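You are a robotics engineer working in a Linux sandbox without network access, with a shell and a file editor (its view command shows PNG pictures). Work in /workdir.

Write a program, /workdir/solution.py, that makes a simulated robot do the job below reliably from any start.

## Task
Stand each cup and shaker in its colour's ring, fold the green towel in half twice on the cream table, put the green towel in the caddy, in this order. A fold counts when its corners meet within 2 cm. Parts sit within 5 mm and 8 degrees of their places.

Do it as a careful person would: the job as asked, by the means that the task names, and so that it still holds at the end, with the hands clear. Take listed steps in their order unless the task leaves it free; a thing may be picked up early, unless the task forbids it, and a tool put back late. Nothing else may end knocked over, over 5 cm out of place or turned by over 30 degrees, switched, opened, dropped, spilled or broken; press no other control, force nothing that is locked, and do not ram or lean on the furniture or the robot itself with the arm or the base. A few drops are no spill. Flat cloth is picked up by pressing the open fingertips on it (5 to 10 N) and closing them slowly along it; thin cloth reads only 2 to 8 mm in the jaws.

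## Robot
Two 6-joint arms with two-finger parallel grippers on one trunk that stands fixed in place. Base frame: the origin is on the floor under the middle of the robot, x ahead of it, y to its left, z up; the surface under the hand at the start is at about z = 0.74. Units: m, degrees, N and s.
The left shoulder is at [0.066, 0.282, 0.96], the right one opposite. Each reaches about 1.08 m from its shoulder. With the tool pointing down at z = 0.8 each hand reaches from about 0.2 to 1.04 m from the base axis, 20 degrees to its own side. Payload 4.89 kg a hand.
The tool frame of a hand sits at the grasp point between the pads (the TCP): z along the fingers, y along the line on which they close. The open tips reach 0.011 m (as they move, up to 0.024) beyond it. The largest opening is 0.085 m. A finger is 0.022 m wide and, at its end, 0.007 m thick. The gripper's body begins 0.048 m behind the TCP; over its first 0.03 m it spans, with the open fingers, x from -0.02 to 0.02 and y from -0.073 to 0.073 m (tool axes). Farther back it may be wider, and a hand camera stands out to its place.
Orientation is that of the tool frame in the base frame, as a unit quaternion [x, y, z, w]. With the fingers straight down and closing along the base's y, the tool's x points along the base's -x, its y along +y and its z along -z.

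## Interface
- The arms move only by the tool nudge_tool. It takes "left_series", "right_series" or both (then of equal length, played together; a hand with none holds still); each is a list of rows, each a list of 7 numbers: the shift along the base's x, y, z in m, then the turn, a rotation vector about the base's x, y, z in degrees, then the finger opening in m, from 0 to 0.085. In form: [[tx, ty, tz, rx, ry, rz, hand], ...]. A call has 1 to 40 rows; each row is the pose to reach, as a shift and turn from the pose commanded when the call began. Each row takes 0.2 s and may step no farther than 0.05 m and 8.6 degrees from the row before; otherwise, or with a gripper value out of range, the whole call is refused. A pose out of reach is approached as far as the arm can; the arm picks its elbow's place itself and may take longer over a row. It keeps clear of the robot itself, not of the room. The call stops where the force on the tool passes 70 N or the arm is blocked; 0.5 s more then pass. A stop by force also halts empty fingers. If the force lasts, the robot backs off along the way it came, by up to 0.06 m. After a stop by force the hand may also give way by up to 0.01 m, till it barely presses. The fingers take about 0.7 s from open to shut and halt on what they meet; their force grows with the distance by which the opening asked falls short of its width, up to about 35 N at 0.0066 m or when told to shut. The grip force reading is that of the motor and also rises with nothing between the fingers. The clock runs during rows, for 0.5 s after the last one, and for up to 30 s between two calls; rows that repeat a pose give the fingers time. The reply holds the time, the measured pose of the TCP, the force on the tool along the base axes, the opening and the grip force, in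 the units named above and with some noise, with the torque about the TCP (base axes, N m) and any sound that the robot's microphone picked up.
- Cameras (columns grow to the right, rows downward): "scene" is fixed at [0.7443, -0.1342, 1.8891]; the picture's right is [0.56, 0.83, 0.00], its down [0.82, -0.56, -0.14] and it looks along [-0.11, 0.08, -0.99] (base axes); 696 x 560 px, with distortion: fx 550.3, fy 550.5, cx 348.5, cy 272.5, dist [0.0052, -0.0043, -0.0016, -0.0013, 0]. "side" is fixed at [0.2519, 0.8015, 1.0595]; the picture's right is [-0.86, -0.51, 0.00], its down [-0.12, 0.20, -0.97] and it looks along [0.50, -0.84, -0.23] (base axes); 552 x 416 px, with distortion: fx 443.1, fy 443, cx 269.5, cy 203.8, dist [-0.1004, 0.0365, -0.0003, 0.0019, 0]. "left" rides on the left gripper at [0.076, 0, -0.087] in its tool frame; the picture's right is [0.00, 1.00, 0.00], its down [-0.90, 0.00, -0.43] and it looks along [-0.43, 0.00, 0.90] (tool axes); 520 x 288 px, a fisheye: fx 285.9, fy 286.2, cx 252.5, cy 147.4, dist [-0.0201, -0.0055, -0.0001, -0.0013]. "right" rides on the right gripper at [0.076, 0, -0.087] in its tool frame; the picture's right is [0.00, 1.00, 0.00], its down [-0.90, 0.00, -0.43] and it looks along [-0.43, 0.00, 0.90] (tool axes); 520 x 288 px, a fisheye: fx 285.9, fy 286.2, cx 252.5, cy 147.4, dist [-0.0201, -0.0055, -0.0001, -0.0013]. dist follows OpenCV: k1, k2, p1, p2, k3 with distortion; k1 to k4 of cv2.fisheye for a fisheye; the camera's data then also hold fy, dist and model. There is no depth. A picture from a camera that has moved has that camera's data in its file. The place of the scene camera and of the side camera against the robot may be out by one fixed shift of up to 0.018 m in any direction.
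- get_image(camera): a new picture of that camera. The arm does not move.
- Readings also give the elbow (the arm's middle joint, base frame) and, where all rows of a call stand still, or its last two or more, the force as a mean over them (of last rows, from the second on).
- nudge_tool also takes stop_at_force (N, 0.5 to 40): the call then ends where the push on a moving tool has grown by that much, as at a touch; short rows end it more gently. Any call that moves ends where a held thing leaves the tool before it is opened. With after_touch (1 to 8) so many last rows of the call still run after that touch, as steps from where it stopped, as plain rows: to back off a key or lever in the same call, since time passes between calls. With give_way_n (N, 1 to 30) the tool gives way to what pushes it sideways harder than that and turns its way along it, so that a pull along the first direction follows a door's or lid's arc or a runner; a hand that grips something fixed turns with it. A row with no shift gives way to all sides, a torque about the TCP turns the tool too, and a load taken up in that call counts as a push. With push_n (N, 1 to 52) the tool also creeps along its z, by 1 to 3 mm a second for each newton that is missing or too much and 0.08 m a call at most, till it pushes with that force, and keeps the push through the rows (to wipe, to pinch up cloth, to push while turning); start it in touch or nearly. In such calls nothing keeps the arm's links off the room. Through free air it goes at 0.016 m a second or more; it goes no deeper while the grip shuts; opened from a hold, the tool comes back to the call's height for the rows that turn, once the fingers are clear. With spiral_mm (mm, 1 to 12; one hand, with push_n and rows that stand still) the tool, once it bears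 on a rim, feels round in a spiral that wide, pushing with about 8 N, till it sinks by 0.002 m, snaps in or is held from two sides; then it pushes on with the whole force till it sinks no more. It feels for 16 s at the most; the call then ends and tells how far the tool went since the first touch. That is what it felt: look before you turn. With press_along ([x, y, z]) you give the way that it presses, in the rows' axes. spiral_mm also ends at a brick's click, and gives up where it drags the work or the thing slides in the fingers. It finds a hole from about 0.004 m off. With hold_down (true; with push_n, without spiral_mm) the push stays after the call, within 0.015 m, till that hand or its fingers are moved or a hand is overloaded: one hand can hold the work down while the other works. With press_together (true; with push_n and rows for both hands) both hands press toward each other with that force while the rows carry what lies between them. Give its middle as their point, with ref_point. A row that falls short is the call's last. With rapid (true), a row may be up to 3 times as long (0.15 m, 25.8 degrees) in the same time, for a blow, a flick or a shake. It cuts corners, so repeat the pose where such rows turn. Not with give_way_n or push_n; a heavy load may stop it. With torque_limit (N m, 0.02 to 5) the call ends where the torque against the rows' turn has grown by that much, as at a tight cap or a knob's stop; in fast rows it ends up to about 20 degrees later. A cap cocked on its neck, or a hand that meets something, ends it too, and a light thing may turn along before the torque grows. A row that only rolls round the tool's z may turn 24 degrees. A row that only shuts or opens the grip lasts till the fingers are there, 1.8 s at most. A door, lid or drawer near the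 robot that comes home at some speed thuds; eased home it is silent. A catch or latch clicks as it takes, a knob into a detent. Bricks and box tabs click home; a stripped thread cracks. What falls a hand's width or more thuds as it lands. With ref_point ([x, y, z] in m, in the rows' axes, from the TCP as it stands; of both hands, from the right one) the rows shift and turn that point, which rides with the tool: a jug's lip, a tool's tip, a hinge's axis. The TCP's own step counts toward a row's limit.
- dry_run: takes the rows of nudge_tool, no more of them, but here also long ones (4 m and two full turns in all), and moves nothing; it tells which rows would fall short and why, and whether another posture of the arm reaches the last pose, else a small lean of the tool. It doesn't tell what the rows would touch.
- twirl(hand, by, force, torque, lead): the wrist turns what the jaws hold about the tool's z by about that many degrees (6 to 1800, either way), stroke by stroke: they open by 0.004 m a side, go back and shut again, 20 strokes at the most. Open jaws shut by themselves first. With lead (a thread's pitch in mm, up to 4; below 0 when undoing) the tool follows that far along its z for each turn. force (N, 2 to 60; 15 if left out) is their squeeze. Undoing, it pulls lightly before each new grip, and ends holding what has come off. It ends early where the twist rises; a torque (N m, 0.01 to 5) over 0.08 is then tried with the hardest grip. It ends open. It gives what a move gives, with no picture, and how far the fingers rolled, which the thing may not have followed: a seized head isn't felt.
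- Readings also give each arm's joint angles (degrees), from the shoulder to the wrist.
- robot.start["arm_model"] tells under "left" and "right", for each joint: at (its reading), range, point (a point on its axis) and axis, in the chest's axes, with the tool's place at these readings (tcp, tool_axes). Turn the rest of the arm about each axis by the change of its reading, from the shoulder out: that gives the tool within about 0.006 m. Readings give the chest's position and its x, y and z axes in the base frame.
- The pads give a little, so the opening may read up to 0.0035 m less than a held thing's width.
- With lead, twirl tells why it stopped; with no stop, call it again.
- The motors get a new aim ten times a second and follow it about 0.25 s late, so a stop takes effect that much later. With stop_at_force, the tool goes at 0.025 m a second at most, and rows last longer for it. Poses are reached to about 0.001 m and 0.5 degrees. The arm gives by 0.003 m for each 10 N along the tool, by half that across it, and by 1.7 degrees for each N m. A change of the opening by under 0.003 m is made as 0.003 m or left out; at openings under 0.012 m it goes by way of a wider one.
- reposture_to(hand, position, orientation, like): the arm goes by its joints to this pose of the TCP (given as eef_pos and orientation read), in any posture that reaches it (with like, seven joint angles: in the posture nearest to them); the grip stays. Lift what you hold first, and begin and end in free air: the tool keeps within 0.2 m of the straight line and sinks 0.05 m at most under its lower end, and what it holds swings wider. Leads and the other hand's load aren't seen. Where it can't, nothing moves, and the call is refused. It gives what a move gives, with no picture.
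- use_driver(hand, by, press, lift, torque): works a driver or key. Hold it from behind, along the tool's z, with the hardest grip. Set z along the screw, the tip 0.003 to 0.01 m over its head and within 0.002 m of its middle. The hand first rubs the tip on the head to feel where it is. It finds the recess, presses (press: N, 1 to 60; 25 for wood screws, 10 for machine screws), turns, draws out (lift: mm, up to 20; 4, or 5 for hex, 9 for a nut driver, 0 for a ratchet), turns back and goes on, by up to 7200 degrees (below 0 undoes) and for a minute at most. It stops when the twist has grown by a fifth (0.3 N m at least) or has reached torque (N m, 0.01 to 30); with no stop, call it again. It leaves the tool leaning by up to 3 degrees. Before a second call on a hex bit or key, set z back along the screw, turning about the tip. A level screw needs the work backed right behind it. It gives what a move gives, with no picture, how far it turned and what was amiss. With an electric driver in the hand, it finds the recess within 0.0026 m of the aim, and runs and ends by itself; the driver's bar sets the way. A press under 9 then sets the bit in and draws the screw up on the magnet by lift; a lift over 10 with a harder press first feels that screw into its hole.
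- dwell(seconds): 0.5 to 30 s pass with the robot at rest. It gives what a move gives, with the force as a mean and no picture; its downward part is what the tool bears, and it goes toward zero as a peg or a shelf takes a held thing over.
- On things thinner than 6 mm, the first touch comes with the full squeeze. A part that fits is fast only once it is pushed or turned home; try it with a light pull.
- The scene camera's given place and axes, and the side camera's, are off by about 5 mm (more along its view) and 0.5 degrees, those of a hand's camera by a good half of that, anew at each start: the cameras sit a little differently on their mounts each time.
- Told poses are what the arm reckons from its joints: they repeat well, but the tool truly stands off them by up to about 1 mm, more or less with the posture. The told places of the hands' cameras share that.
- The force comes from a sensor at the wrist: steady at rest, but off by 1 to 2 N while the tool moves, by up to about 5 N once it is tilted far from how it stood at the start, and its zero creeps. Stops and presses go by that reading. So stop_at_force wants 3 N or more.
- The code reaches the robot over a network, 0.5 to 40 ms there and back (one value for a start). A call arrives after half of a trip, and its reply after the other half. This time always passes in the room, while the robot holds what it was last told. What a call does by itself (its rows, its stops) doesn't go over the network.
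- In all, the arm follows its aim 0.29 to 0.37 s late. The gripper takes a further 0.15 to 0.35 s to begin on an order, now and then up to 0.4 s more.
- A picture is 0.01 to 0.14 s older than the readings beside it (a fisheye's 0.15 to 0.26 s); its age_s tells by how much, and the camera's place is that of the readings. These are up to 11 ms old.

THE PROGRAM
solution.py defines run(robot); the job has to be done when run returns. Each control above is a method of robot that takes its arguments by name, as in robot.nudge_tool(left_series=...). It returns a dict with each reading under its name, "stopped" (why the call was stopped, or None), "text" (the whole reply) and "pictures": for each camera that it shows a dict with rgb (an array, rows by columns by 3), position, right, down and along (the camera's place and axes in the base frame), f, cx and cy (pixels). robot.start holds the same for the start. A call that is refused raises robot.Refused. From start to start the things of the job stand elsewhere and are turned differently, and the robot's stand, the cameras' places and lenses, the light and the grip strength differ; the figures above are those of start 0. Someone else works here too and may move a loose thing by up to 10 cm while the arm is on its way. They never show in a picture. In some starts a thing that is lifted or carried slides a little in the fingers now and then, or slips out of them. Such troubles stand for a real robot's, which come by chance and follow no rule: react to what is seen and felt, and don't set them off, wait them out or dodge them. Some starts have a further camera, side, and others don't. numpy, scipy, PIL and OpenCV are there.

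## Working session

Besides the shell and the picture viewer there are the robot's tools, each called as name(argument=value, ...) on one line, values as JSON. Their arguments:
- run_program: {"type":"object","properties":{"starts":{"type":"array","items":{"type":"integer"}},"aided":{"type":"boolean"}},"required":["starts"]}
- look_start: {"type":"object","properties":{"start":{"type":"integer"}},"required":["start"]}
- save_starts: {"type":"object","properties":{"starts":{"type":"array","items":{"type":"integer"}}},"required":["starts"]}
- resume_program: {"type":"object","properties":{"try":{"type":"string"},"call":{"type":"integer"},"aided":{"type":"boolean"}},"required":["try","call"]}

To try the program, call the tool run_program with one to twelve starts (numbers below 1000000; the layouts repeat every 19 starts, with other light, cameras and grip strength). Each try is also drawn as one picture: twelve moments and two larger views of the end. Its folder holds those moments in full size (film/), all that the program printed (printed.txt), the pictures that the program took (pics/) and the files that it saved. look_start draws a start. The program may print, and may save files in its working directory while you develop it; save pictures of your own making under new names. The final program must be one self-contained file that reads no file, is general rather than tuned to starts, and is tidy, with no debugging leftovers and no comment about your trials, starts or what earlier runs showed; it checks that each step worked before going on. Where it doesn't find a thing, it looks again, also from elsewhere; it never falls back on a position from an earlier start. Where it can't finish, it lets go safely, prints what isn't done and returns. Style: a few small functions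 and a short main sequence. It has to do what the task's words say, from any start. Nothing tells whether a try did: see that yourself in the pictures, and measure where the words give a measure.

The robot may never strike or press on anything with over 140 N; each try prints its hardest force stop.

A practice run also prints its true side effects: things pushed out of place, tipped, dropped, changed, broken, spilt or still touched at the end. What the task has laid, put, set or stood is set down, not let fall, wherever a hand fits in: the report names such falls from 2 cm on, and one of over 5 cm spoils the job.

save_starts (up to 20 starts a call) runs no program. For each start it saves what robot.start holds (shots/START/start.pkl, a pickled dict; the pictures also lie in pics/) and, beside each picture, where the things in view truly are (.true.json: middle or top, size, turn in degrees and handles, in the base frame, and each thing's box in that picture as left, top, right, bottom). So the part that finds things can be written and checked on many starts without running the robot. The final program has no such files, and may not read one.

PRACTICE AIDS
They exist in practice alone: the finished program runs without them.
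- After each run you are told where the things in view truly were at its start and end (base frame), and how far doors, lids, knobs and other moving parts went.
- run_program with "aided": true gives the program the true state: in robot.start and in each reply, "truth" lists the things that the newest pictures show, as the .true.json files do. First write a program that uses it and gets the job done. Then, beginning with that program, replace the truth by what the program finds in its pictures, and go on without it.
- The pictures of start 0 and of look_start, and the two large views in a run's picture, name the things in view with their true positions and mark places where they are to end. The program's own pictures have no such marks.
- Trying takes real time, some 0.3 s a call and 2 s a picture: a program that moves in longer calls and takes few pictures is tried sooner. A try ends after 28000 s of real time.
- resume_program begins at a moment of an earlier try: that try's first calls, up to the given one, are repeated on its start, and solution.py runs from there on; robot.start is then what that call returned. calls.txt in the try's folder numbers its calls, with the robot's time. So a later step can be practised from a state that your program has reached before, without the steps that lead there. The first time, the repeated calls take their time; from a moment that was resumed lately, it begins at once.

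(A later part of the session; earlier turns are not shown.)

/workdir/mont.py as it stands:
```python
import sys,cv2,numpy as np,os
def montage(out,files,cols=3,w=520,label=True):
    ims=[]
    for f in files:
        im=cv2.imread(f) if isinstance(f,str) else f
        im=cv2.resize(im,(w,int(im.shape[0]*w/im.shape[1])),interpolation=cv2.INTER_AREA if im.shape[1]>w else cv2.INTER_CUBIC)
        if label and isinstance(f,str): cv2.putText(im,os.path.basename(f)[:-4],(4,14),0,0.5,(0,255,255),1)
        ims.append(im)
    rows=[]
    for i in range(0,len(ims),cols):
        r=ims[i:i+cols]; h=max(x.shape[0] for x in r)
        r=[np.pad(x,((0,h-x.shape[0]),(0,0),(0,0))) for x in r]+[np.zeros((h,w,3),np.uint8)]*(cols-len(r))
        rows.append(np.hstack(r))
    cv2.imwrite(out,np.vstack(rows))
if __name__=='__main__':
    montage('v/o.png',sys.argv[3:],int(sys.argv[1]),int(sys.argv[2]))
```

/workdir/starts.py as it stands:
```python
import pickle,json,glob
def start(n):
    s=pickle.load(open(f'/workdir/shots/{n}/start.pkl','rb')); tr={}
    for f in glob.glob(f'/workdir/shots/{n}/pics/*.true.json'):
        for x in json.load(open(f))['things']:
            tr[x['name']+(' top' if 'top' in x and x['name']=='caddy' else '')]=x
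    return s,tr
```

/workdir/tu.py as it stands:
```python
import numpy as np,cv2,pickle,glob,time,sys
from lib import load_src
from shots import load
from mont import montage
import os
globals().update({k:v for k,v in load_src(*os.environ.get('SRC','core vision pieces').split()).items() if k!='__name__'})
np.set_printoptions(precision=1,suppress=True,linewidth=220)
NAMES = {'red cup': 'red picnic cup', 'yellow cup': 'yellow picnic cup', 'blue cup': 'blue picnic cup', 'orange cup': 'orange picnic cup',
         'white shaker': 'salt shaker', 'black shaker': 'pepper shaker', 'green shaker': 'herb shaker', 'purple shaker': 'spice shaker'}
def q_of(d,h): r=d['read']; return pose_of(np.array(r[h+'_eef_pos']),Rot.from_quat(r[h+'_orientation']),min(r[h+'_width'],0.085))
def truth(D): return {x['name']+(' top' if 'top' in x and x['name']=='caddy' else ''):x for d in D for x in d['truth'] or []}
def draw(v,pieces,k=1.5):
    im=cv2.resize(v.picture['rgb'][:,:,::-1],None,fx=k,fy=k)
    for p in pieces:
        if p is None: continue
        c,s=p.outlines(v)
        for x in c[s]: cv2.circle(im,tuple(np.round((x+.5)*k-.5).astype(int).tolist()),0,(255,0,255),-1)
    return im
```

```bash
cd /workdir && cat shots.py tw.py; python3 shots.py 4 440 "'fold' in tag and cam in ('left','right')" 'runs/022_start[1458]' 
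```

```text
import pickle,sys,cv2,glob,numpy as np
from mont import montage
def load(run):
    out=[]
    try:
        with open(run+'/shots.pkl','rb') as f:
            while True:
                d=pickle.load(f); d['pic']['rgb']=cv2.imdecode(d['pic']['rgb'],1)[:,:,::-1].copy(); out.append(d)
    except (EOFError,FileNotFoundError): pass
    return out
def bgr(d,extra=''):
    im=d['pic']['rgb'][:,:,::-1].copy()
    cv2.putText(im,f"{extra}#{d['n']} {d['tag']}",(4,22),0,0.7,(0,255,255),2); return im
if __name__=='__main__':
    cols,w=int(sys.argv[1]),int(sys.argv[2]); cond=sys.argv[3]
    ims=[]
    for r in sys.argv[4:]:
        for run in sorted(glob.glob('runs/'+r)):
            for d in load(run):
                if eval(cond,dict(n=d['n'],cam=d['cam'],tag=d['tag'])): ims.append(bgr(d,run.split('start')[1]))
    montage('v/o.png',ims,cols,w); print(len(ims))
import os; os.environ.setdefault('SRC','core vision pieces move room cloth')
from tu import *
from starts import start
def looks(run):
    """yield (n, tag, views, truth, table) for each look of the hand cameras"""
    import re
    D=load(run); n=int(run.split('start')[1]); 
    if os.path.exists(run+'/room.pkl'): T,W,M=pickle.load(open(run+'/room.pkl','rb'))
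    else:
        s,t=start(n); P=s['pictures']; T=find_table(P['scene']); W=table_colours(P,T)
        M={h:find_mount([P[h]],[pose_of(np.array(s[h+'_eef_pos']),Rot.from_quat(s[h+'_orientation']),0.085)]) for h in HANDS}
        pickle.dump((T,W,M),open(run+'/room.pkl','wb'))
    groups=[]
    for d in D:
        if groups and groups[-1][-1]['n']==d['n']-1: groups[-1].append(d)
        else: groups.append([d])
    for g in groups:
        def views(g=g): return [View(mounted(d['pic'],q_of(d,d['cam']),M[d['cam']]) if d['cam'] in HANDS else d['pic'],W[d['cam']],[q_of(d,h) for h in HANDS]) for d in g]
        yield g[-1]['n'],g[0]['tag'],[d['cam'] for d in g],views,truth(g),T
def ortho(V,c,half=(0.25,0.3),cell=0.001):
    G=Grid(c,half,cell); best=np.full(G.xy.shape[:2],9.); im=np.zeros(G.xy.shape[:2]+(3,),np.uint8)
    for v in V:
        d=norm(G.xy-v.picture['position'][:2])+5*(G.view(v.picture,v.clear,0.742)<0.99)
        im[d<best]=G.view(v.picture,v.picture['rgb'],0.742)[d<best][:,::-1]; best=np.minimum(d,best)
    return G,im
def px(G,xy): return tuple(np.round((np.asarray(xy)[:2]-G.origin)/G.cell)[::-1].astype(int).tolist())
def show(im,text):
    im=im[::-1,::-1].copy(); cv2.putText(im,text,(4,20),0,0.65,(255,0,0),2); return im
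if __name__=='__main__':
    ims=[]
    for r in sys.argv[4:]:
      for run in sorted(glob.glob('runs/'+r)):
        for n,tag,cams,views,tr,T in looks(run):
            if eval(sys.argv[3],dict(n=n,tag=tag,cams=cams,s=int(run.split('start')[1]))):
                t=tr.get('green towel'); V=views()
                try: c=Outline(V,T).centre
                except Mishap: continue
                G,im=ortho(V,c,float(os.environ.get('HALF',0.27)))
                for k,p in enumerate(t['own_corners'] if t else []): cv2.circle(im,px(G,p),4,[(0,0,255),(0,255,255),(255,0,0),(255,0,255)][k],2)
                ims.append(show(im,f"{run.split('start')[1]}#{n} {tag.split('/')[-2] if '/' in tag else tag}"))
    montage('v/o.png',ims,int(sys.argv[1]),int(sys.argv[2])); print(len(ims))Traceback (most recent call last):
  File "/workdir/shots.py", line 21, in <module>
    montage('v/o.png',ims,cols,w); print(len(ims))
    ~~~~~~~^^^^^^^^^^^^^^^^^^^^^^
  File "/workdir/mont.py", line 14, in montage
    cv2.imwrite(out,np.vstack(rows))
                    ~~~~~~~~~^^^^^^
    return _nx.concatenate(arrs, 0, dtype=dtype, casting=casting)
           ~~~~~~~~~~~~~~~^^^^^^^^^^^^^^^^^^^^^^^^^^^^^^^^^^^^^^^
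ValueError: need at least one array to concatenate
```

```bash
cd /workdir && python3 shots.py 4 480 "'fold' in tag and cam in ('left','right')" '022_start[1458]' 
```

```text
22
```

View /workdir/v/o.png

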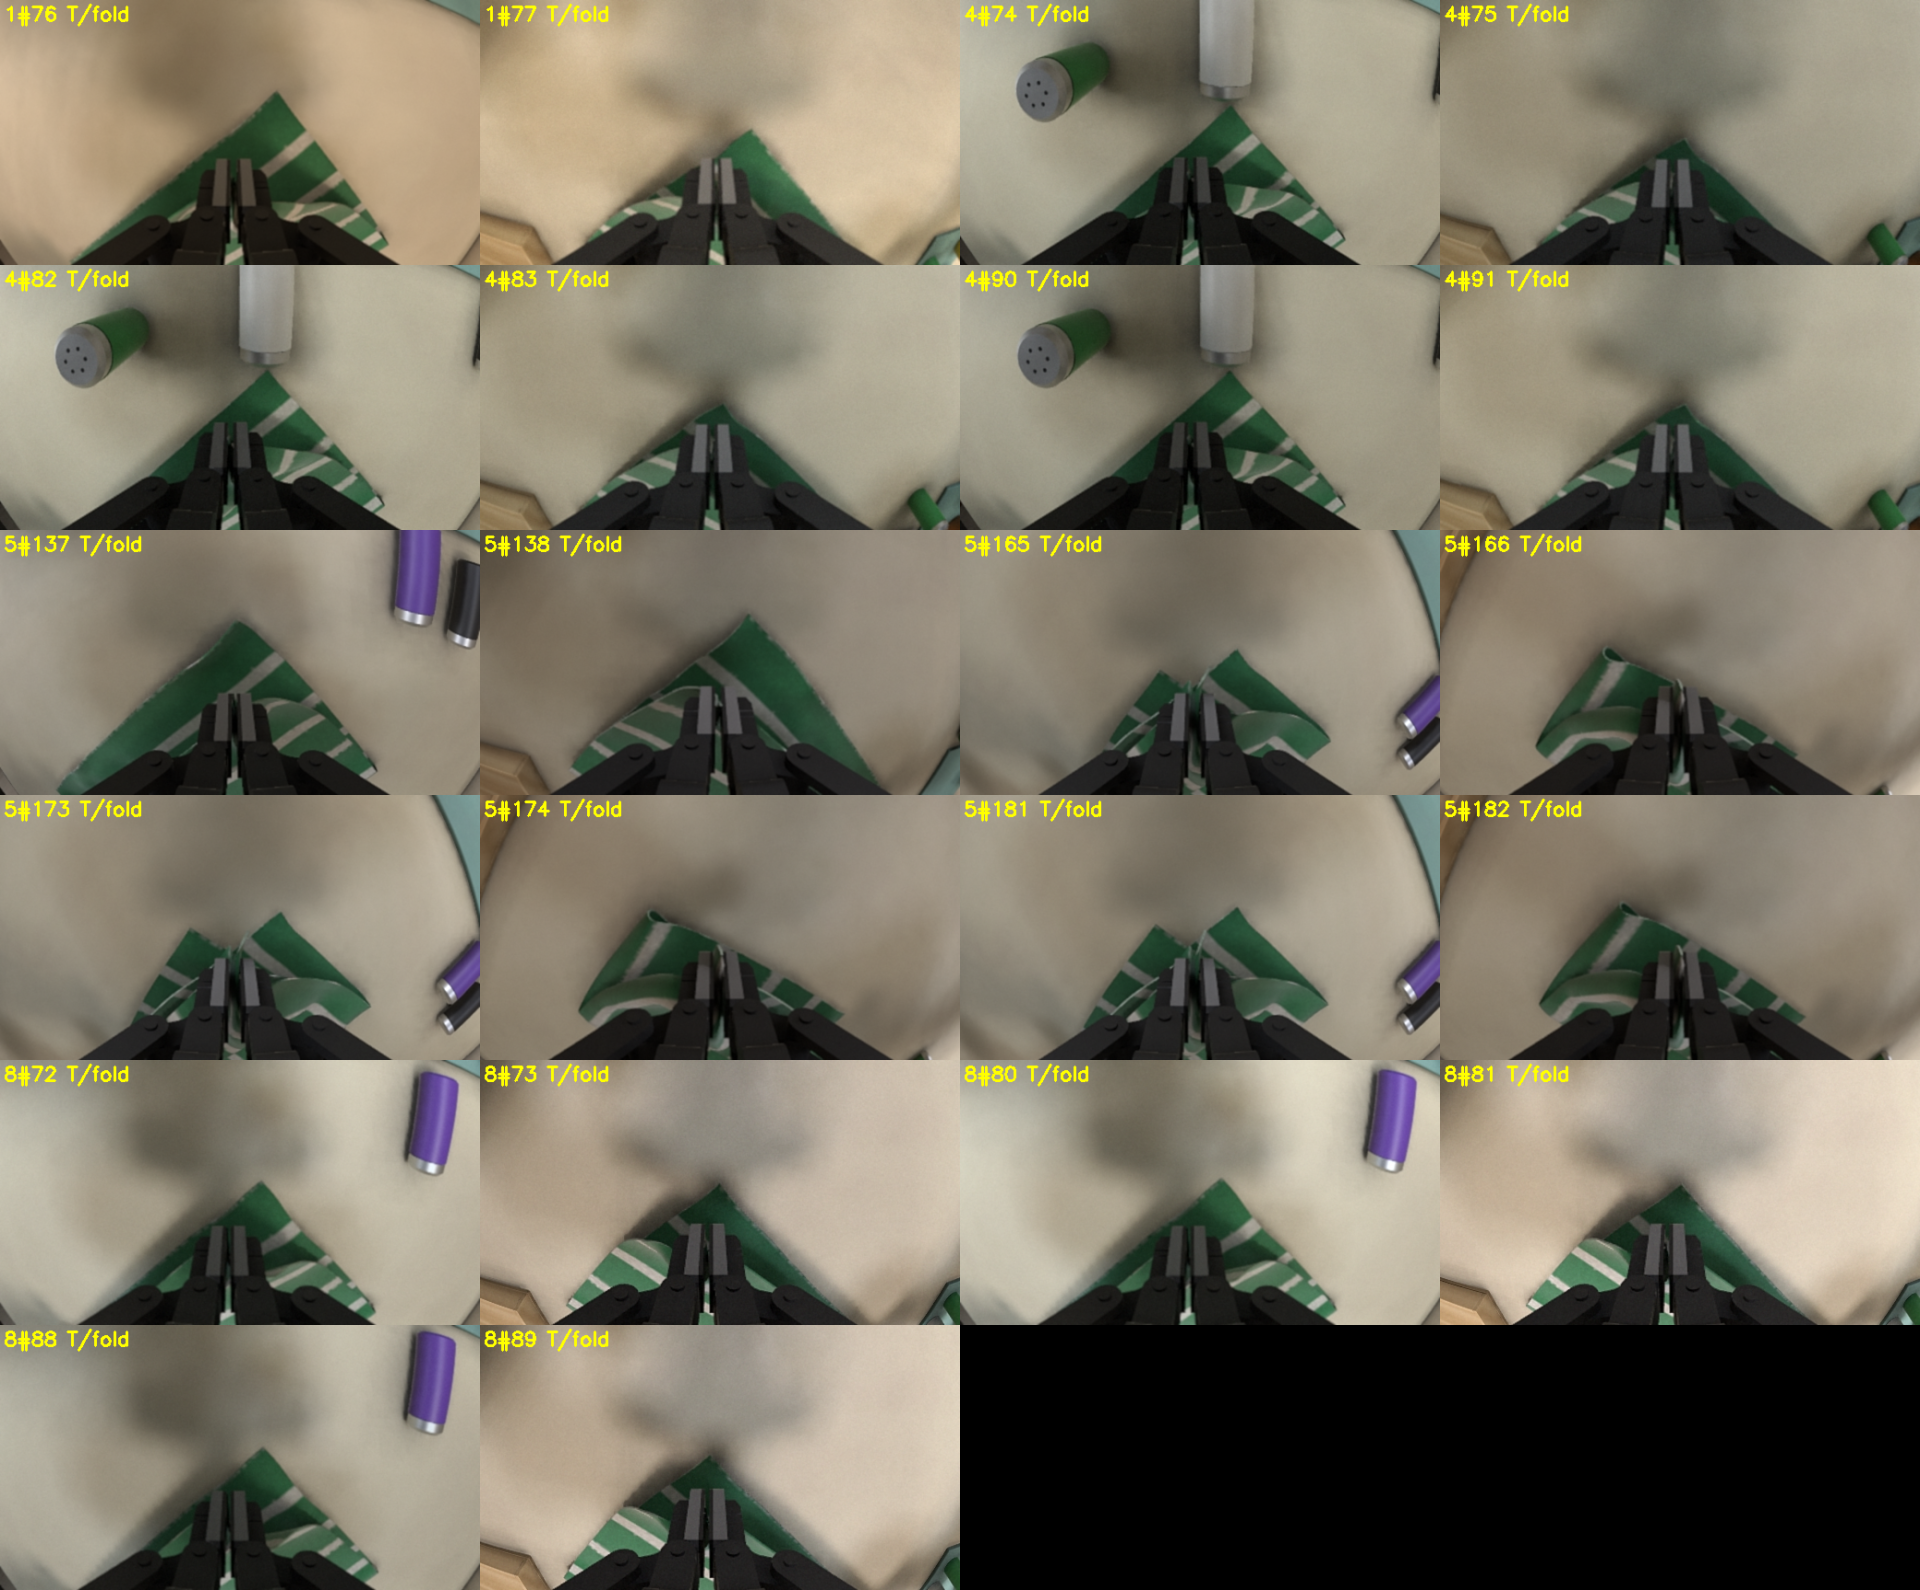

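```bash
cd /workdir && ls runs | cut -d_ -f1 | uniq -c | tr '\n' ' '; for f in exp3 exp4 exp5; do echo "#### $f"; cat src/$f.py | cut -c1-220; done
```

```text
      1 002       6 003       3 004       3 005       8 006       1 007       1 008       1 009       8 011       8 012       8 013      12 014      12 015       1 016       1 017       1 018       1 019       1 020       1 021      12 022 #### exp3
import os
START = int(os.getcwd().split('start')[-1].split('_')[0]) if 'start' in os.getcwd() else 0
V = {0: (0.04, 0.001, 1), 1: (0.04, 0.001, 4), 2: (0.06, 0.001, 1), 3: (0.06, 0.001, 4), 4: (0.05, 0.001, 2), 5: (0.04, 0.003, 1), 6: (0.05, 0.002, 2), 7: (0.03, 0.001, 2)}[START % 8]

def corners(rig, cam='scene'):
    rig.picture(cam)
    return np.array(rig.robot.truth['green towel']['own_corners'])

def park(h): return pose((0.36, SIDE[h] * 0.36), 1.05, 0, 0.04)

def pinch(rig, spots, layers=1):
    w, press, n = V
    todo = dict(spots)
    for k in range(3):
        def at(h, dz, w): return pose(spots[h][0], TABLE_Z + 0.0013 * layers + tip_reach(w) + dz, spots[h][1], w)
        rig.move({h: [at(h, 0.07, w)] * (k == 0) + [at(h, 0.008, w)] for h in todo})
        rig.move({h: [at(h, -press, w)] for h in todo}, step=0.005)
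        rig.move({h: [at(h, -press, v) for v in np.linspace(w, 0, n + 1)[1:]] for h in todo})
        rig.move({h: [at(h, 0.015, 0)] for h in todo}, step=0.02)
        log('WIDTH', TAG[0], V, 'try', k, [rig.width(h) for h in todo])
        todo = [h for h in todo if rig.width(h) < 0.0005]
        if not todo: return
        w += 0.012; press += 0.001
    raise Failed('pinch')

def pair(c, beta, half, z, yaws=None):
    yaws = yaws or (beta - 180, beta)
    return {h: pose(np.array(c) + SIDE[h] * half * heading(beta), z, yaws[i], 0) for i, h in enumerate(HANDS)}
def path(*ps): return {h: [p[h] for p in ps] for h in HANDS}

def overview(rig, c):
    rig.move({h: [shifted(rig.at[h], dz=0.08), pose((c[0], c[1] + SIDE[h] * 0.16), 1.05, -90 * SIDE[h], lean=(0, -SIDE[h] * 0))] for h in HANDS}, hold=1)
    rig.picture('left'); rig.picture('side'); return corners(rig, 'right')

def drape(rig, a, b, length, centre, beta, layers):
    if (a - b)[1] < 0: a, b = b, a
    u = unit(a - b); b0 = bearing(u); half = norm(a - b) / 2 - 0.02; m = (a + b) / 2
    pinch(rig, {'left': (m + half * u, b0 - 180), 'right': (m - half * u, b0)}, layers)
    corners(rig, 'right')
    d = heading(beta + 90); top = TABLE_Z + 0.024 + length / 2 + 0.01
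    rig.move(path(pair(m, b0, half, top), pair(centre - d * length * 0.3, beta, half, top)), step=0.035, hold=1)
    corners(rig, 'side')
    rig.move(path(pair(centre + d * (length * 0.25 - 0.03), beta, half, 0.80), pair(centre + d * length * 0.25, beta, half, 0.773)), step=0.03)
    corners(rig, 'side')
    rig.grip(HANDS, 0.025)

def run(robot):
    try: run2(robot)
    except Failed as e: log('FAILED', e)

def run2(robot):
    rig = Rig(Spy(robot)); tr = rig.robot.truth
    T = np.array(tr['cream table']['top'])[:2]
    tag('T heap')
    c = overview(rig, np.array(tr['green towel']['centre'])); m = np.array(tr['green towel']['centre'])
    u = unit((m - c[3])[:2])
    rig.go('right', park('right'))
    pinch(rig, {'left': (c[3, :2] + 0.025 * u, wrap(bearing(u) + 45, 180) - 45)})
    x0 = T[0] - 0.2; yc = T[1] + 0.04
    tag('T hang')
    q = rig.at['left']
    rig.go('left', pose(q, 1.0, q[5], 0), pose((x0, yc - 0.15), 1.37, -90, 0), hold=1)
    corners(rig, 'side')
    rig.go('left', pose((x0, yc - 0.10), 1.30, -90, 0), pose((x0, yc + 0.12), 1.08, -90, 0), pose((x0, yc + 0.27), 0.98, -90, 0), step=0.04)
    tag('T tail')
    rig.go('right', pose((x0, yc - 0.12), 0.98, 90), hold=1)
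    c = corners(rig, 'right')
    u = unit((c[3] - c[1])[:2])
    pinch(rig, {'right': (c[1, :2] + 0.02 * u, bearing(u))})
    tag('T diagonal')
    def both(x, z, half=0.262, yaw=None): return pair((x, yc), 90, half, z, yaw)
    rig.move(path(both(x0, 1.0, 0.23), both(T[0] + 0.05, 1.08)), hold=1)
    corners(rig, 'side')
    rig.move(path(both(T[0] + 0.0, 1.02), both(T[0] - 0.18, 0.84), both(T[0] - 0.28, 0.775)), step=0.04)
    rig.grip(['right'], 0.04)
    rig.go('right', shifted(rig.at['right'], dz=0.1), pose((T[0] - 0.1, yc - 0.08), 1.03, 90), hold=1)
    tag('T ears')
    c = corners(rig, 'right')
    e1, e2 = unit((c[3] - c[0])[:2]), unit((c[1] - c[0])[:2]); u = unit(e1 + e2)
    pinch(rig, {'right': (c[0, :2] + 0.025 * u, bearing(u) % 360 - 45 * 0 if bearing(u) % 360 < 170 else bearing(u) % 360 - 180)})
    tag('T spread')
    turn = bearing(e1) % 360 - 90
    yaws = (-90 - turn, rig.at['right'][5] - turn)
    rig.move({h: [shifted(rig.at[h], dz=0.2)] for h in HANDS})
    rig.move(path(both(T[0] - 0.1, 1.1, 0.135, yaws), both(T[0] + 0.08, 1.27, 0.14, yaws)), hold=1)
    corners(rig, 'side')
    rig.move(path(both(T[0] + 0.08, 1.22, 0.14, yaws), both(T[0] - 0.24, 0.84, 0.14, yaws), both(T[0] - 0.33, 0.772, 0.14, yaws)), step=0.04)
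    rig.grip(HANDS, 0.04)
    tag('T flat')
    c = overview(rig, (T[0] - 0.1, yc))[:, :2]
    if tr['green towel']['lies_open'] < 0.9: return
    tag('T fold1')
    drape(rig, (c[0] + c[1]) / 2, (c[2] + c[3]) / 2, 0.48, np.array([T[0] - 0.12, yc]), 135, 1)
    c = overview(rig, (T[0] - 0.12, yc))[:, :2]
    log('FOLD1', c[0] - c[1], c[3] - c[2])
    tag('T fold2')
    mid = c.mean(0); back = across(unit(c[0] + c[1] - c[2] - c[3])); back *= np.sign(back @ heading(225))
    drape(rig, mid, mid + 0.235 * back, 0.32, np.array([T[0] - 0.12, yc]), 90, 2)
    c = overview(rig, (T[0] - 0.12, yc))[:, :2]
    log('FOLD2', c - c.mean(0))
#### exp4
import os
def claim():
    for k in range(100):
        try:
            os.close(os.open(f'/workdir/claim/{k}', os.O_CREAT | os.O_EXCL)); return k
        except FileExistsError: pass
def corners(rig, cam='scene'):
    rig.picture(cam)
    return np.array(rig.robot.truth['green towel']['own_corners'])
def pinch(rig, h, xy, yaw, w, press, n, push):
    def at(dz, w): return pose(xy, TABLE_Z + 0.0013 + tip_reach(w) + dz, yaw, w)
    rig.go(h, at(0.07, w), at(0.008, w))
    rig.go(h, at(-press, w), step=0.005)
    if push: rig.go(h, *[opened(rig.at[h], v) for v in np.linspace(w, 0, n + 1)[1:]], push_n=push)
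    else: rig.go(h, *[at(-press, v) for v in np.linspace(w, 0, n + 1)[1:]])
    rig.go(h, at(0.02, 0), step=0.02)
def run(robot):
    K = claim(); log('K', K, time.time())
    rig = Rig(Spy(robot)); tr = rig.robot.truth
    tag('T')
    w, press, n, push = [(0.04, 0.001, 2, 0), (0.07, 0.001, 2, 0), (0.07, 0.001, 3, 7), (0.055, 0.001, 1, 0)][K % 4]
    for trial in range(4):
        rig.move({h: [shifted(rig.at[h], dz=0.0), pose((0.40, SIDE[h] * 0.3), 0.95, -90 * SIDE[h], 0.0)] for h in HANDS})
        c = corners(rig)[:, :2]; m = c.mean(0)
        h, o = [('right', 'left'), ('left', 'right')][trial % 2]
        if trial < 2:
            k = [1, 0][trial]; e1 = unit(c[[2, 3][trial]] - c[k]); e2 = unit(c[1 - k] - c[k]); u = unit(e1 + e2); g = c[k] + [0.02, 0.032][trial] * u
        else:
            e = [(c[1] + c[2]) / 2, (c[0] + c[3]) / 2][trial - 2]; u = unit(m - e); g = e + 0.02 * u
        yaw = wrap(bearing(u))
        pinch(rig, h, g, yaw, w, press, n, push)
        c2 = corners(rig, h)
        pin = g + 0.25 * u
        rig.go(o, pose(pin, 0.85, -90 * SIDE[o], 0), pose(pin, 0.77, -90 * SIDE[o], 0))
        rig.go(o, pose(pin, 0.758, -90 * SIDE[o], 0), step=0.004)
        F = []; w0 = rig.width(h); q = rig.at[h].copy()
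        for i in range(1, 12):
            stop = rig.go(h, shifted(q, *(-u * 0.005 * i), 0.004 * i))
            F.append(round(float(norm(rig.force(h))), 1))
            if stop or rig.width(h) < 0.0004 or F[-1] > 12: break
        log('RESULT', (w, press, n, push), 'trial', trial, 'w0', w0, 'w', rig.width(h), F, bool(stop))
        rig.go(o, shifted(rig.at[o], dz=0.1))
        rig.go(h, pose(rig.at[h], 0.772, yaw, 0)); rig.grip([h], 0.04); rig.go(h, shifted(rig.at[h], dz=0.1))
    log('END', time.time())
#### exp5
NAMES = {'red cup': 'red picnic cup', 'yellow cup': 'yellow picnic cup', 'blue cup': 'blue picnic cup', 'orange cup': 'orange picnic cup',
         'white shaker': 'salt shaker', 'black shaker': 'pepper shaker', 'green shaker': 'herb shaker', 'purple shaker': 'spice shaker'}
def run(robot):
    rig = Rig(Spy(robot)); tr = rig.robot.truth
    T = np.array(tr['cream table']['top'])[:2]; C = T + (0.065, -0.39)
    tag('survey')
    for yaws in ((-90, 0), (0, -100), (90, 90), (None, -170)):
        paths = {}
        if yaws[0] is not None: paths['left'] = [view_pose('left', at_height(T + (0.08, 0.36), 0.76), 0.28, yaws[0], T)]
        paths['right'] = [view_pose('right', at_height(C + (0.1, 0), 0.77), 0.25 if yaws[1] == 0 else 0.14, yaws[1], T)]
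        log(*[p[0] for p in paths.values()])
        rig.move(paths); rig.pictures(*paths)
    rig.move({h: [rest_pose(h, T)] for h in HANDS}); rig.pictures('scene')
    def true(p):
        x = tr[NAMES[p.name]]; c = np.array(x['centre'])
        if x['tilt'] > 60:
            d = c[:2] - tr['cup board']['centre'][:2]; a = x['yaw'] + 90 * np.arange(4)
            return replace(p.lying(c, max(a, key=lambda a: heading(a) @ (d * (0.5, 1)))))
        return replace(p, centre=c, axis=UP)
    g = Grid(C + (0.118, 0), (0.062, 0.155), 0.006); plate = cKDTree(at_height(g.xy.reshape(-1, 2), 0.771))
    everything = CUPS + SHAKERS
    cups = [k for k in (3, 2, 1, 0) if tr[NAMES[everything[k].name]]['tilt'] < 3][:1]
    for k in cups + [4, 5]:
        p = true(everything[k]); ring = p.standing(C + ((0.14, 0.0755)[k // 4], 0.105 - 0.07 * (k % 4)), 0.746)
        for hand in HANDS:
            p = true(everything[k])
            clouds = [(plate, 0.004), (cKDTree(np.vstack([true(x).cloud() for x in everything if x is not everything[k]])), 0.012)]
            goal = p.standing(T + (-0.24, 0), 0.74) if hand == 'left' else ring
            c, a, b = plan_move(hand, p, goal, T, clouds); tag(f'{p.name} {hand}'); log('PLAN', c, a, b)
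            if c > IMPOSSIBLE: break
            rig.go(hand, *route(rig.at[hand], hover(a), T)); tag(f'{p.name} hover'); rig.pictures(hand)
            if rig.go(hand, a, stop_at_force=6): rig.go(hand, over(rig.at[hand])); break
            shut = 2 * p.top_radius - 0.007
            rig.grip([hand], shut); log('grip', rig.reply[hand + '_finger_force'])
            rig.go(hand, *route(rig.at[hand], raised(opened(b, shut), 0.036), T)); tag(f'{p.name} held'); rig.pictures(hand)
            log('true held', tr[NAMES[p.name]]['centre'], tr[NAMES[p.name]]['tilt'], 'want', goal.centre + 0.036 * UP)
            if not rig.go(hand, raised(opened(b, shut), 0.004), stop_at_force=4, step=0.003 if hand == 'right' else 0.02):
                rig.go(hand, raised(opened(b, shut), -0.003), stop_at_force=4, step=0.002)
            rig.grip([hand], b[6]); rig.go(hand, hover(b)); tag(f'{p.name} left'); rig.pictures(hand)
            log('true put', tr[NAMES[p.name]]['centre'], tr[NAMES[p.name]]['tilt'], 'want', goal.centre)
            rig.go(hand, *route(rig.at[hand], rest_pose(hand, T), T))
```

```bash
cd /workdir && for s in 5 8 13; do echo "--- $s"; grep -B42 -m1 'MISHAP the towel was not caught' runs/022_start$s/log.txt | grep -E '^#|STATE' | tail -24 | sed -E 's/real=[0-9]+//' | cut -c1-230; done
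```

```text
--- 5
#53 nudge t=119.4    | l [0.8347, 0.133, 0.7767] F[-0.5, -3.7, 0.3] w0.0031 | r [0.836, -0.1547, 0.7777] F[-1.2, 3.9, 0.6] w0.0031
#54 nudge t=121.6    | l [0.8337, 0.1317, 0.7773] F[-0.2, 0.1, -0.2] w0.0201 | r [0.8351, -0.1539, 0.7786] F[-0.8, 0.0, 0.2] w0.0201
#55 nudge t=123.1    | l [0.8355, 0.1355, 0.903] F[0.1, 0.1, -0.5] w0.0201 | r [0.8364, -0.1555, 0.9026] F[-1.1, -0.5, 0.0] w0.0201
#56 nudge t=128.4    | l [0.6196, 0.1601, 1.0601] F[-0.2, 0.1, -0.6] w0.0853 | r [0.6198, -0.18, 1.0604] F[0.0, 0.2, -0.2] w0.0853
#57 dwell t=129.5  {'seconds': 0.5}  | l [0.6198, 0.16, 1.0601] F[-0.1, 0.2, -0.6] w0.0853 | r [0.62, -0.1801, 1.0604] F[0.0, 0.1, 0.0] w0.0853
#58 pic left T [[0.861, -0.173, 0.761], [0.399, -0.189, 0.741], [0.392, 0.149, 0.741], [0.863, 0.147, 0.741]] 0.96
#59 pic right T [[0.861, -0.173, 0.761], [0.399, -0.189, 0.741], [0.392, 0.149, 0.741], [0.863, 0.147, 0.741]] 0.96
STATE 0 area 0.98 [5, 6, 1, 1] [-6, 13, -23, -11] true [-10.0, 10.0, -1.0, -8.0] z [20, 0, 0, 0]
#60 nudge t=133.5    | l [0.4046, 0.1357, 0.8991] F[0.2, 0.4, 0.4] w0.0619 | r [0.415, -0.1715, 0.8989] F[0.3, 0.1, 0.4] w0.0626
#61 nudge t=135.2    | l [0.4049, 0.1345, 0.7981] F[-0.2, 0.1, -0.1] w0.0619 | r [0.4151, -0.1715, 0.7984] F[-0.6, -0.3, 0.4] w0.0626
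#62 nudge t=137.6  {'stop_at_force': 5}  | l [0.4048, 0.1355, 0.7588] F[-0.3, 0.3, 0.0] w0.0619 | r [0.4154, -0.1715, 0.7598] F[0.2, -0.4, 2.8] w0.0626
#63 nudge t=138.5    | l [0.4048, 0.1355, 0.7585] F[-1.3, 1.5, 7.9] w0.0629 | r [0.4153, -0.1713, 0.7594] F[-0.1, -0.2, 5.6] w0.0629
#64 nudge t=146.3    | l [0.4049, 0.136, 0.7644] F[-2.5, 1.0, 10.0] w0.0000 | r [0.4151, -0.1714, 0.7655] F[-2.1, -0.9, 14.6] w0.0027
#65 nudge t=147.2    | l [0.4045, 0.1361, 0.7766] F[-0.2, 0.1, -0.9] w0.0000 | r [0.415, -0.1715, 0.7777] F[-0.6, 0.8, -0.5] w0.0027
#66 nudge t=148.5    | l [0.4051, 0.1351, 0.7959] F[-0.5, 0.2, -0.7] w0.0741
#67 nudge t=151.0  {'stop_at_force': 5}  | l [0.4053, 0.1348, 0.7554] F[-0.6, 0.4, 1.6] w0.0741
#68 nudge t=151.9    | l [0.4054, 0.1348, 0.755] F[-1.2, 1.1, 7.4] w0.0751
#69 nudge t=154.1    | l [0.4047, 0.1349, 0.7643] F[-1.3, 1.0, 7.6] w0.0000
#70 nudge t=155.0    | l [0.4054, 0.1352, 0.7766] F[-0.4, -0.2, -0.4] w0.0000
#71 nudge t=156.4    | l [0.4043, 0.1349, 0.7914] F[0.0, 0.1, -1.0] w0.0853
#72 nudge t=158.9  {'stop_at_force': 5}  | l [0.4051, 0.1352, 0.7514] F[0.4, 0.0, 0.7] w0.0853
#73 nudge t=159.8    | l [0.4052, 0.1353, 0.7511] F[-1.1, 1.0, 6.1] w0.0857
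#74 nudge t=162.5    | l [0.4048, 0.1355, 0.7643] F[-1.4, 1.6, 8.1] w0.0000
#75 nudge t=163.4    | l [0.4047, 0.1354, 0.7768] F[0.1, -0.1, -0.7] w0.0000
--- 8
#146 nudge t=296.3    | l [0.8338, 0.1349, 0.7754] F[-0.5, -0.4, 0.5] w0.0204 | r [0.8346, -0.1501, 0.7758] F[0.6, 0.6, 0.5] w0.0201
#147 nudge t=297.7    | l [0.8356, 0.1365, 0.9048] F[-0.5, -0.4, -0.3] w0.0204 | r [0.8365, -0.154, 0.9035] F[1.3, 0.3, -0.6] w0.0201
#148 nudge t=302.9    | l [0.6206, 0.161, 1.0594] F[0.3, 0.0, -0.4] w0.0853 | r [0.6202, -0.1795, 1.0603] F[0.9, 0.2, -0.3] w0.0853
#149 dwell t=303.9  {'seconds': 0.5}  | l [0.6203, 0.161, 1.0597] F[-0.1, 0.4, 0.1] w0.0853 | r [0.6203, -0.1795, 1.0602] F[0.3, 0.5, -0.1] w0.0853
#150 pic left T [[0.869, -0.165, 0.747], [0.398, -0.172, 0.741], [0.397, 0.163, 0.741], [0.864, 0.16, 0.749]] 0.99
#151 pic right T [[0.869, -0.165, 0.747], [0.398, -0.172, 0.741], [0.397, 0.163, 0.741], [0.864, 0.16, 0.749]] 0.99
STATE 0 area 1.00 [2, 4, 1, 4] [-6, -3, -11, 11] true [-1.0, 7.0, -5.0, -3.0] z [6, 0, 0, 8]
#152 nudge t=307.4    | l [0.4109, 0.1478, 0.8988] F[-0.1, 0.0, 1.0] w0.0626 | r [0.4115, -0.1591, 0.899] F[0.5, -0.1, -0.2] w0.0626
#153 nudge t=308.9    | l [0.4103, 0.1477, 0.7987] F[0.4, -0.6, 0.5] w0.0626 | r [0.4125, -0.1593, 0.7986] F[0.3, 0.1, 0.0] w0.0626
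#154 nudge t=311.6  {'stop_at_force': 5} stopped in row 9 (left hand): the force on the tool changed by as much as was asked; the c | l [0.412, 0.1474, 0.7605] F[-0.4, 0.1, 1.4] w0.0626 | r [0.4133, -0.1587, 0.7596] F[0.3, 0.3, -0
#155 nudge t=312.6    | l [0.412, 0.1477, 0.7601] F[-1.6, 0.1, 7.3] w0.0629 | r [0.4131, -0.1586, 0.7581] F[-0.9, 0.4, 2.6] w0.0626
#156 nudge t=313.4    | l [0.412, 0.1475, 0.7602] F[-1.2, 0.3, 5.8] w0.0629 | r [0.4133, -0.1588, 0.7577] F[-1.0, -0.5, 7.3] w0.0629
#157 nudge t=321.2    | l [0.412, 0.1472, 0.7658] F[-0.6, -0.5, 5.8] w0.0031 | r [0.4128, -0.1592, 0.7636] F[0.6, -0.8, 6.2] w0.0000
#158 nudge t=322.0    | l [0.4118, 0.1477, 0.7782] F[0.0, 0.2, -1.2] w0.0031 | r [0.4127, -0.1595, 0.7758] F[0.8, -0.1, -0.6] w0.0000
#159 nudge t=323.2    | r [0.4122, -0.1584, 0.796] F[0.2, 0.0, -0.1] w0.0745
#160 nudge t=325.6  {'stop_at_force': 5}  | r [0.4126, -0.1584, 0.7544] F[1.0, -0.1, -0.5] w0.0745
#161 nudge t=326.4    | r [0.4127, -0.1584, 0.7541] F[-0.5, -1.1, 7.6] w0.0751
#162 nudge t=328.9    | r [0.412, -0.1585, 0.7635] F[-1.9, -0.9, 7.7] w0.0000
#163 nudge t=329.7    | r [0.4119, -0.1586, 0.7754] F[0.7, 0.1, -0.3] w0.0000
#164 nudge t=330.9    | r [0.4124, -0.1583, 0.7917] F[0.2, 0.8, -0.4] w0.0847
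#165 nudge t=333.3  {'stop_at_force': 5}  | r [0.4124, -0.1591, 0.7508] F[0.5, 0.8, -0.1] w0.0847
#166 nudge t=334.1    | r [0.4126, -0.1589, 0.7502] F[-0.7, 0.0, 5.6] w0.0857
#167 nudge t=336.5    | r [0.4119, -0.1592, 0.7635] F[-1.6, -0.1, 7.3] w0.0000
#168 nudge t=337.3    | r [0.4121, -0.1593, 0.7761] F[0.5, 0.4, -0.5] w0.0000
--- 13
#56 nudge t=124.9    | l [0.8375, -0.0319, 0.7769] F[-0.2, 0.6, 0.0] w0.0204 | r [0.8375, -0.3166, 0.7781] F[-0.1, 0.8, 0.2] w0.0199
#57 nudge t=126.4    | l [0.8355, -0.0254, 0.9036] F[-0.2, 0.6, -0.5] w0.0204 | r [0.8395, -0.3179, 0.902] F[0.3, 0.4, -0.8] w0.0199
#58 nudge t=131.7    | l [0.6228, -0.0024, 1.0603] F[-0.2, 0.2, 0.1] w0.0853 | r [0.6233, -0.3424, 1.0603] F[0.7, 0.6, -0.3] w0.0853
#59 dwell t=132.8  {'seconds': 0.5}  | l [0.6228, -0.0023, 1.0603] F[0.1, 0.6, 0.1] w0.0853 | r [0.6235, -0.3422, 1.0605] F[0.5, 0.3, -0.4] w0.0853
#60 pic left T [[0.4, -0.005, 0.741], [0.872, -0.005, 0.742], [0.869, -0.328, 0.741], [0.402, -0.339, 0.748]] 0.98
#61 pic right T [[0.4, -0.005, 0.741], [0.872, -0.005, 0.742], [0.869, -0.328, 0.741], [0.402, -0.339, 0.748]] 0.98
STATE 0 area 1.00 [4, 1, 3, 2] [-8, -2, -9, 7] true [0.0, -5.0, -5.0, 6.0] z [0, 1, 0, 7]
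#62 nudge t=136.7    | l [0.4158, -0.0197, 0.899] F[0.3, 0.3, 0.4] w0.0624 | r [0.4148, -0.3255, 0.8992] F[0.8, 0.2, 0.1] w0.0619
#63 nudge t=138.4    | l [0.4153, -0.0201, 0.7989] F[0.1, 0.5, 0.7] w0.0624 | r [0.4149, -0.3257, 0.7991] F[0.3, 0.4, 0.2] w0.0619
#64 nudge t=140.7  {'stop_at_force': 5}  | l [0.4156, -0.0199, 0.7599] F[-0.2, 1.0, 2.9] w0.0624 | r [0.4145, -0.3257, 0.759] F[0.2, 0.6, 0.5] w0.0619
#65 nudge t=141.6    | l [0.4156, -0.0204, 0.7594] F[-1.0, 1.1, 6.8] w0.0628 | r [0.4149, -0.3257, 0.7582] F[-0.1, 0.2, 4.4] w0.0624
#66 nudge t=142.5    | l [0.4157, -0.0203, 0.7594] F[-1.1, 1.0, 6.8] w0.0628 | r [0.4149, -0.3257, 0.7581] F[-0.8, -0.1, 6.4] w0.0624
#67 nudge t=145.2   stopped in row 5 (right hand): the force on the tool passed its limit at 70 N (the reading | l [0.4152, -0.02, 0.7657] F[-0.2, 0.2, 2.8] w0.0027 | r [0.4155, -0.3252, 0.7637] F[0.1, 0.2, 0.1] w0.0000
#68 nudge t=146.1    | l [0.4149, -0.0199, 0.7797] F[0.2, 0.4, -0.2] w0.0027 | r [0.4157, -0.3253, 0.7788] F[0.0, 0.7, -0.4] w0.0000
#69 nudge t=148.1    | r [0.4148, -0.3255, 0.7955] F[-0.1, 0.0, -0.7] w0.0739
#70 nudge t=150.4  {'stop_at_force': 5}  | r [0.415, -0.3253, 0.7551] F[0.5, 0.2, 0.7] w0.0739
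#71 nudge t=151.3    | r [0.415, -0.3253, 0.7546] F[-0.7, 0.0, 6.4] w0.0743
#72 nudge t=153.5   stopped in row 5 (right hand): the held thing left the tool; the commanded pose is now the | r [0.4153, -0.3258, 0.7638] F[-0.2, 0.2, 0.9] w0.0000
#73 nudge t=154.4    | r [0.4152, -0.3257, 0.7787] F[0.0, 0.7, -0.6] w0.0000
#74 nudge t=155.7    | r [0.4148, -0.3254, 0.7911] F[0.4, 0.4, -0.5] w0.0853
#75 nudge t=158.0  {'stop_at_force': 5}  | r [0.415, -0.3255, 0.7509] F[0.5, 0.7, 0.1] w0.0853
#76 nudge t=158.9    | r [0.4149, -0.3254, 0.7506] F[-0.8, -0.3, 6.3] w0.0857
#77 nudge t=160.9   stopped in row 5 (right hand): the held thing left the tool; the commanded pose is now the | r [0.4145, -0.3252, 0.7637] F[0.1, -0.3, 2.8] w0.0000
#78 nudge t=161.8    | r [0.4142, -0.325, 0.7786] F[-0.5, 0.5, -0.3] w0.0000
```

```bash
cd /workdir && python3 -c "import mujoco" 2>&1 | tail -1; nproc; grep -n -B3 'STATE 0 area 1.00' runs/022_start4/log.txt | cut -c1-150 | head; sed -n '52,62p' runs/022_start4/calls.txt | cut -c1-150; cat src/p4.py; cat runs/016_start18/calls.txt | sed -n '110,115p' | cut -c1-120
```

```text
2
73-#58 dwell t=133.3 real=510 {'seconds': 0.5}  | l [0.6202, 0.0592, 1.061] F[-0.8, 0.2, -0.4] w0.0851 | r [0.6204, -0.28, 1.0596] F[0.3, 0.1, -0.4] w
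74-#59 pic left T [[0.396, 0.05, 0.741], [0.864, 0.063, 0.741], [0.875, -0.266, 0.741], [0.399, -0.287, 0.741]] 0.99
75-#60 pic right T [[0.396, 0.05, 0.741], [0.864, 0.063, 0.741], [0.875, -0.266, 0.741], [0.399, -0.287, 0.741]] 0.99
76:STATE 0 area 1.00 [1, 3, 1, 1] [-11, 8, -7, -6] true [-4.0, 1.0, 4.0, 9.0] z [0, 0, 0, 0]
52 116.0 s nudge_tool
53 117.1 s dwell
54 123.3 s nudge_tool
55 125.6 s nudge_tool
56 127.0 s nudge_tool
57 132.2 s nudge_tool
58 133.3 s dwell
59 133.3 s get_image
60 133.4 s get_image
61 137.1 s nudge_tool
62 138.8 s nudge_tool
RUN = int(os.path.basename(os.getcwd()).split('_')[0])
trace('lay')
_turn = turn_abreast
def turn_abreast(room, goal, span):
    _turn(room, goal, span); t = TAG[0]; tag('T hang'); room.pictures('scene', *HANDS); c = tc3(room); TAG[0] = t
    log('HANG', np.round(1e3 * (c - (room.at['left'][:3] + room.at['right'][:3]) / 2)))
def run(robot):
    room = resumed(robot, '015_start18')
    spot = np.array([0.57, -0.03])
    FOLD[0].update(opening=(0.085, 0.06)[RUN % 2]); FOLD[1].update(opening=(0.085, 0.07)[RUN % 2])
    for k in (0, 1):
        tag('T look'); o = look_at_towel(room, spot); c = tc(room)
        log('STATE', k, *[np.round(x * 1e3) for x in o.flaws(*SIZES[k])], 'pairs', pairs(c))
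        spot = fold(room, o, k)
    tag('T look'); o = look_at_towel(room, spot); c = tc(room)
    log('STATE', 2, *[np.round(x * 1e3) for x in o.flaws(*SIZES[2])], np.round(1e3 * (c - c.mean(0))))
    stow(room, o); tag('T end'); look_around(room, room.caddy.world(COMPARTMENT), 0.28, [0]); c = tc(room); log('STOW', np.round(1e3 * (c - c.mean(0))))
110 185.8 s dwell
111 185.8 s get_image
112 185.8 s get_image
113 187.1 s dwell
```

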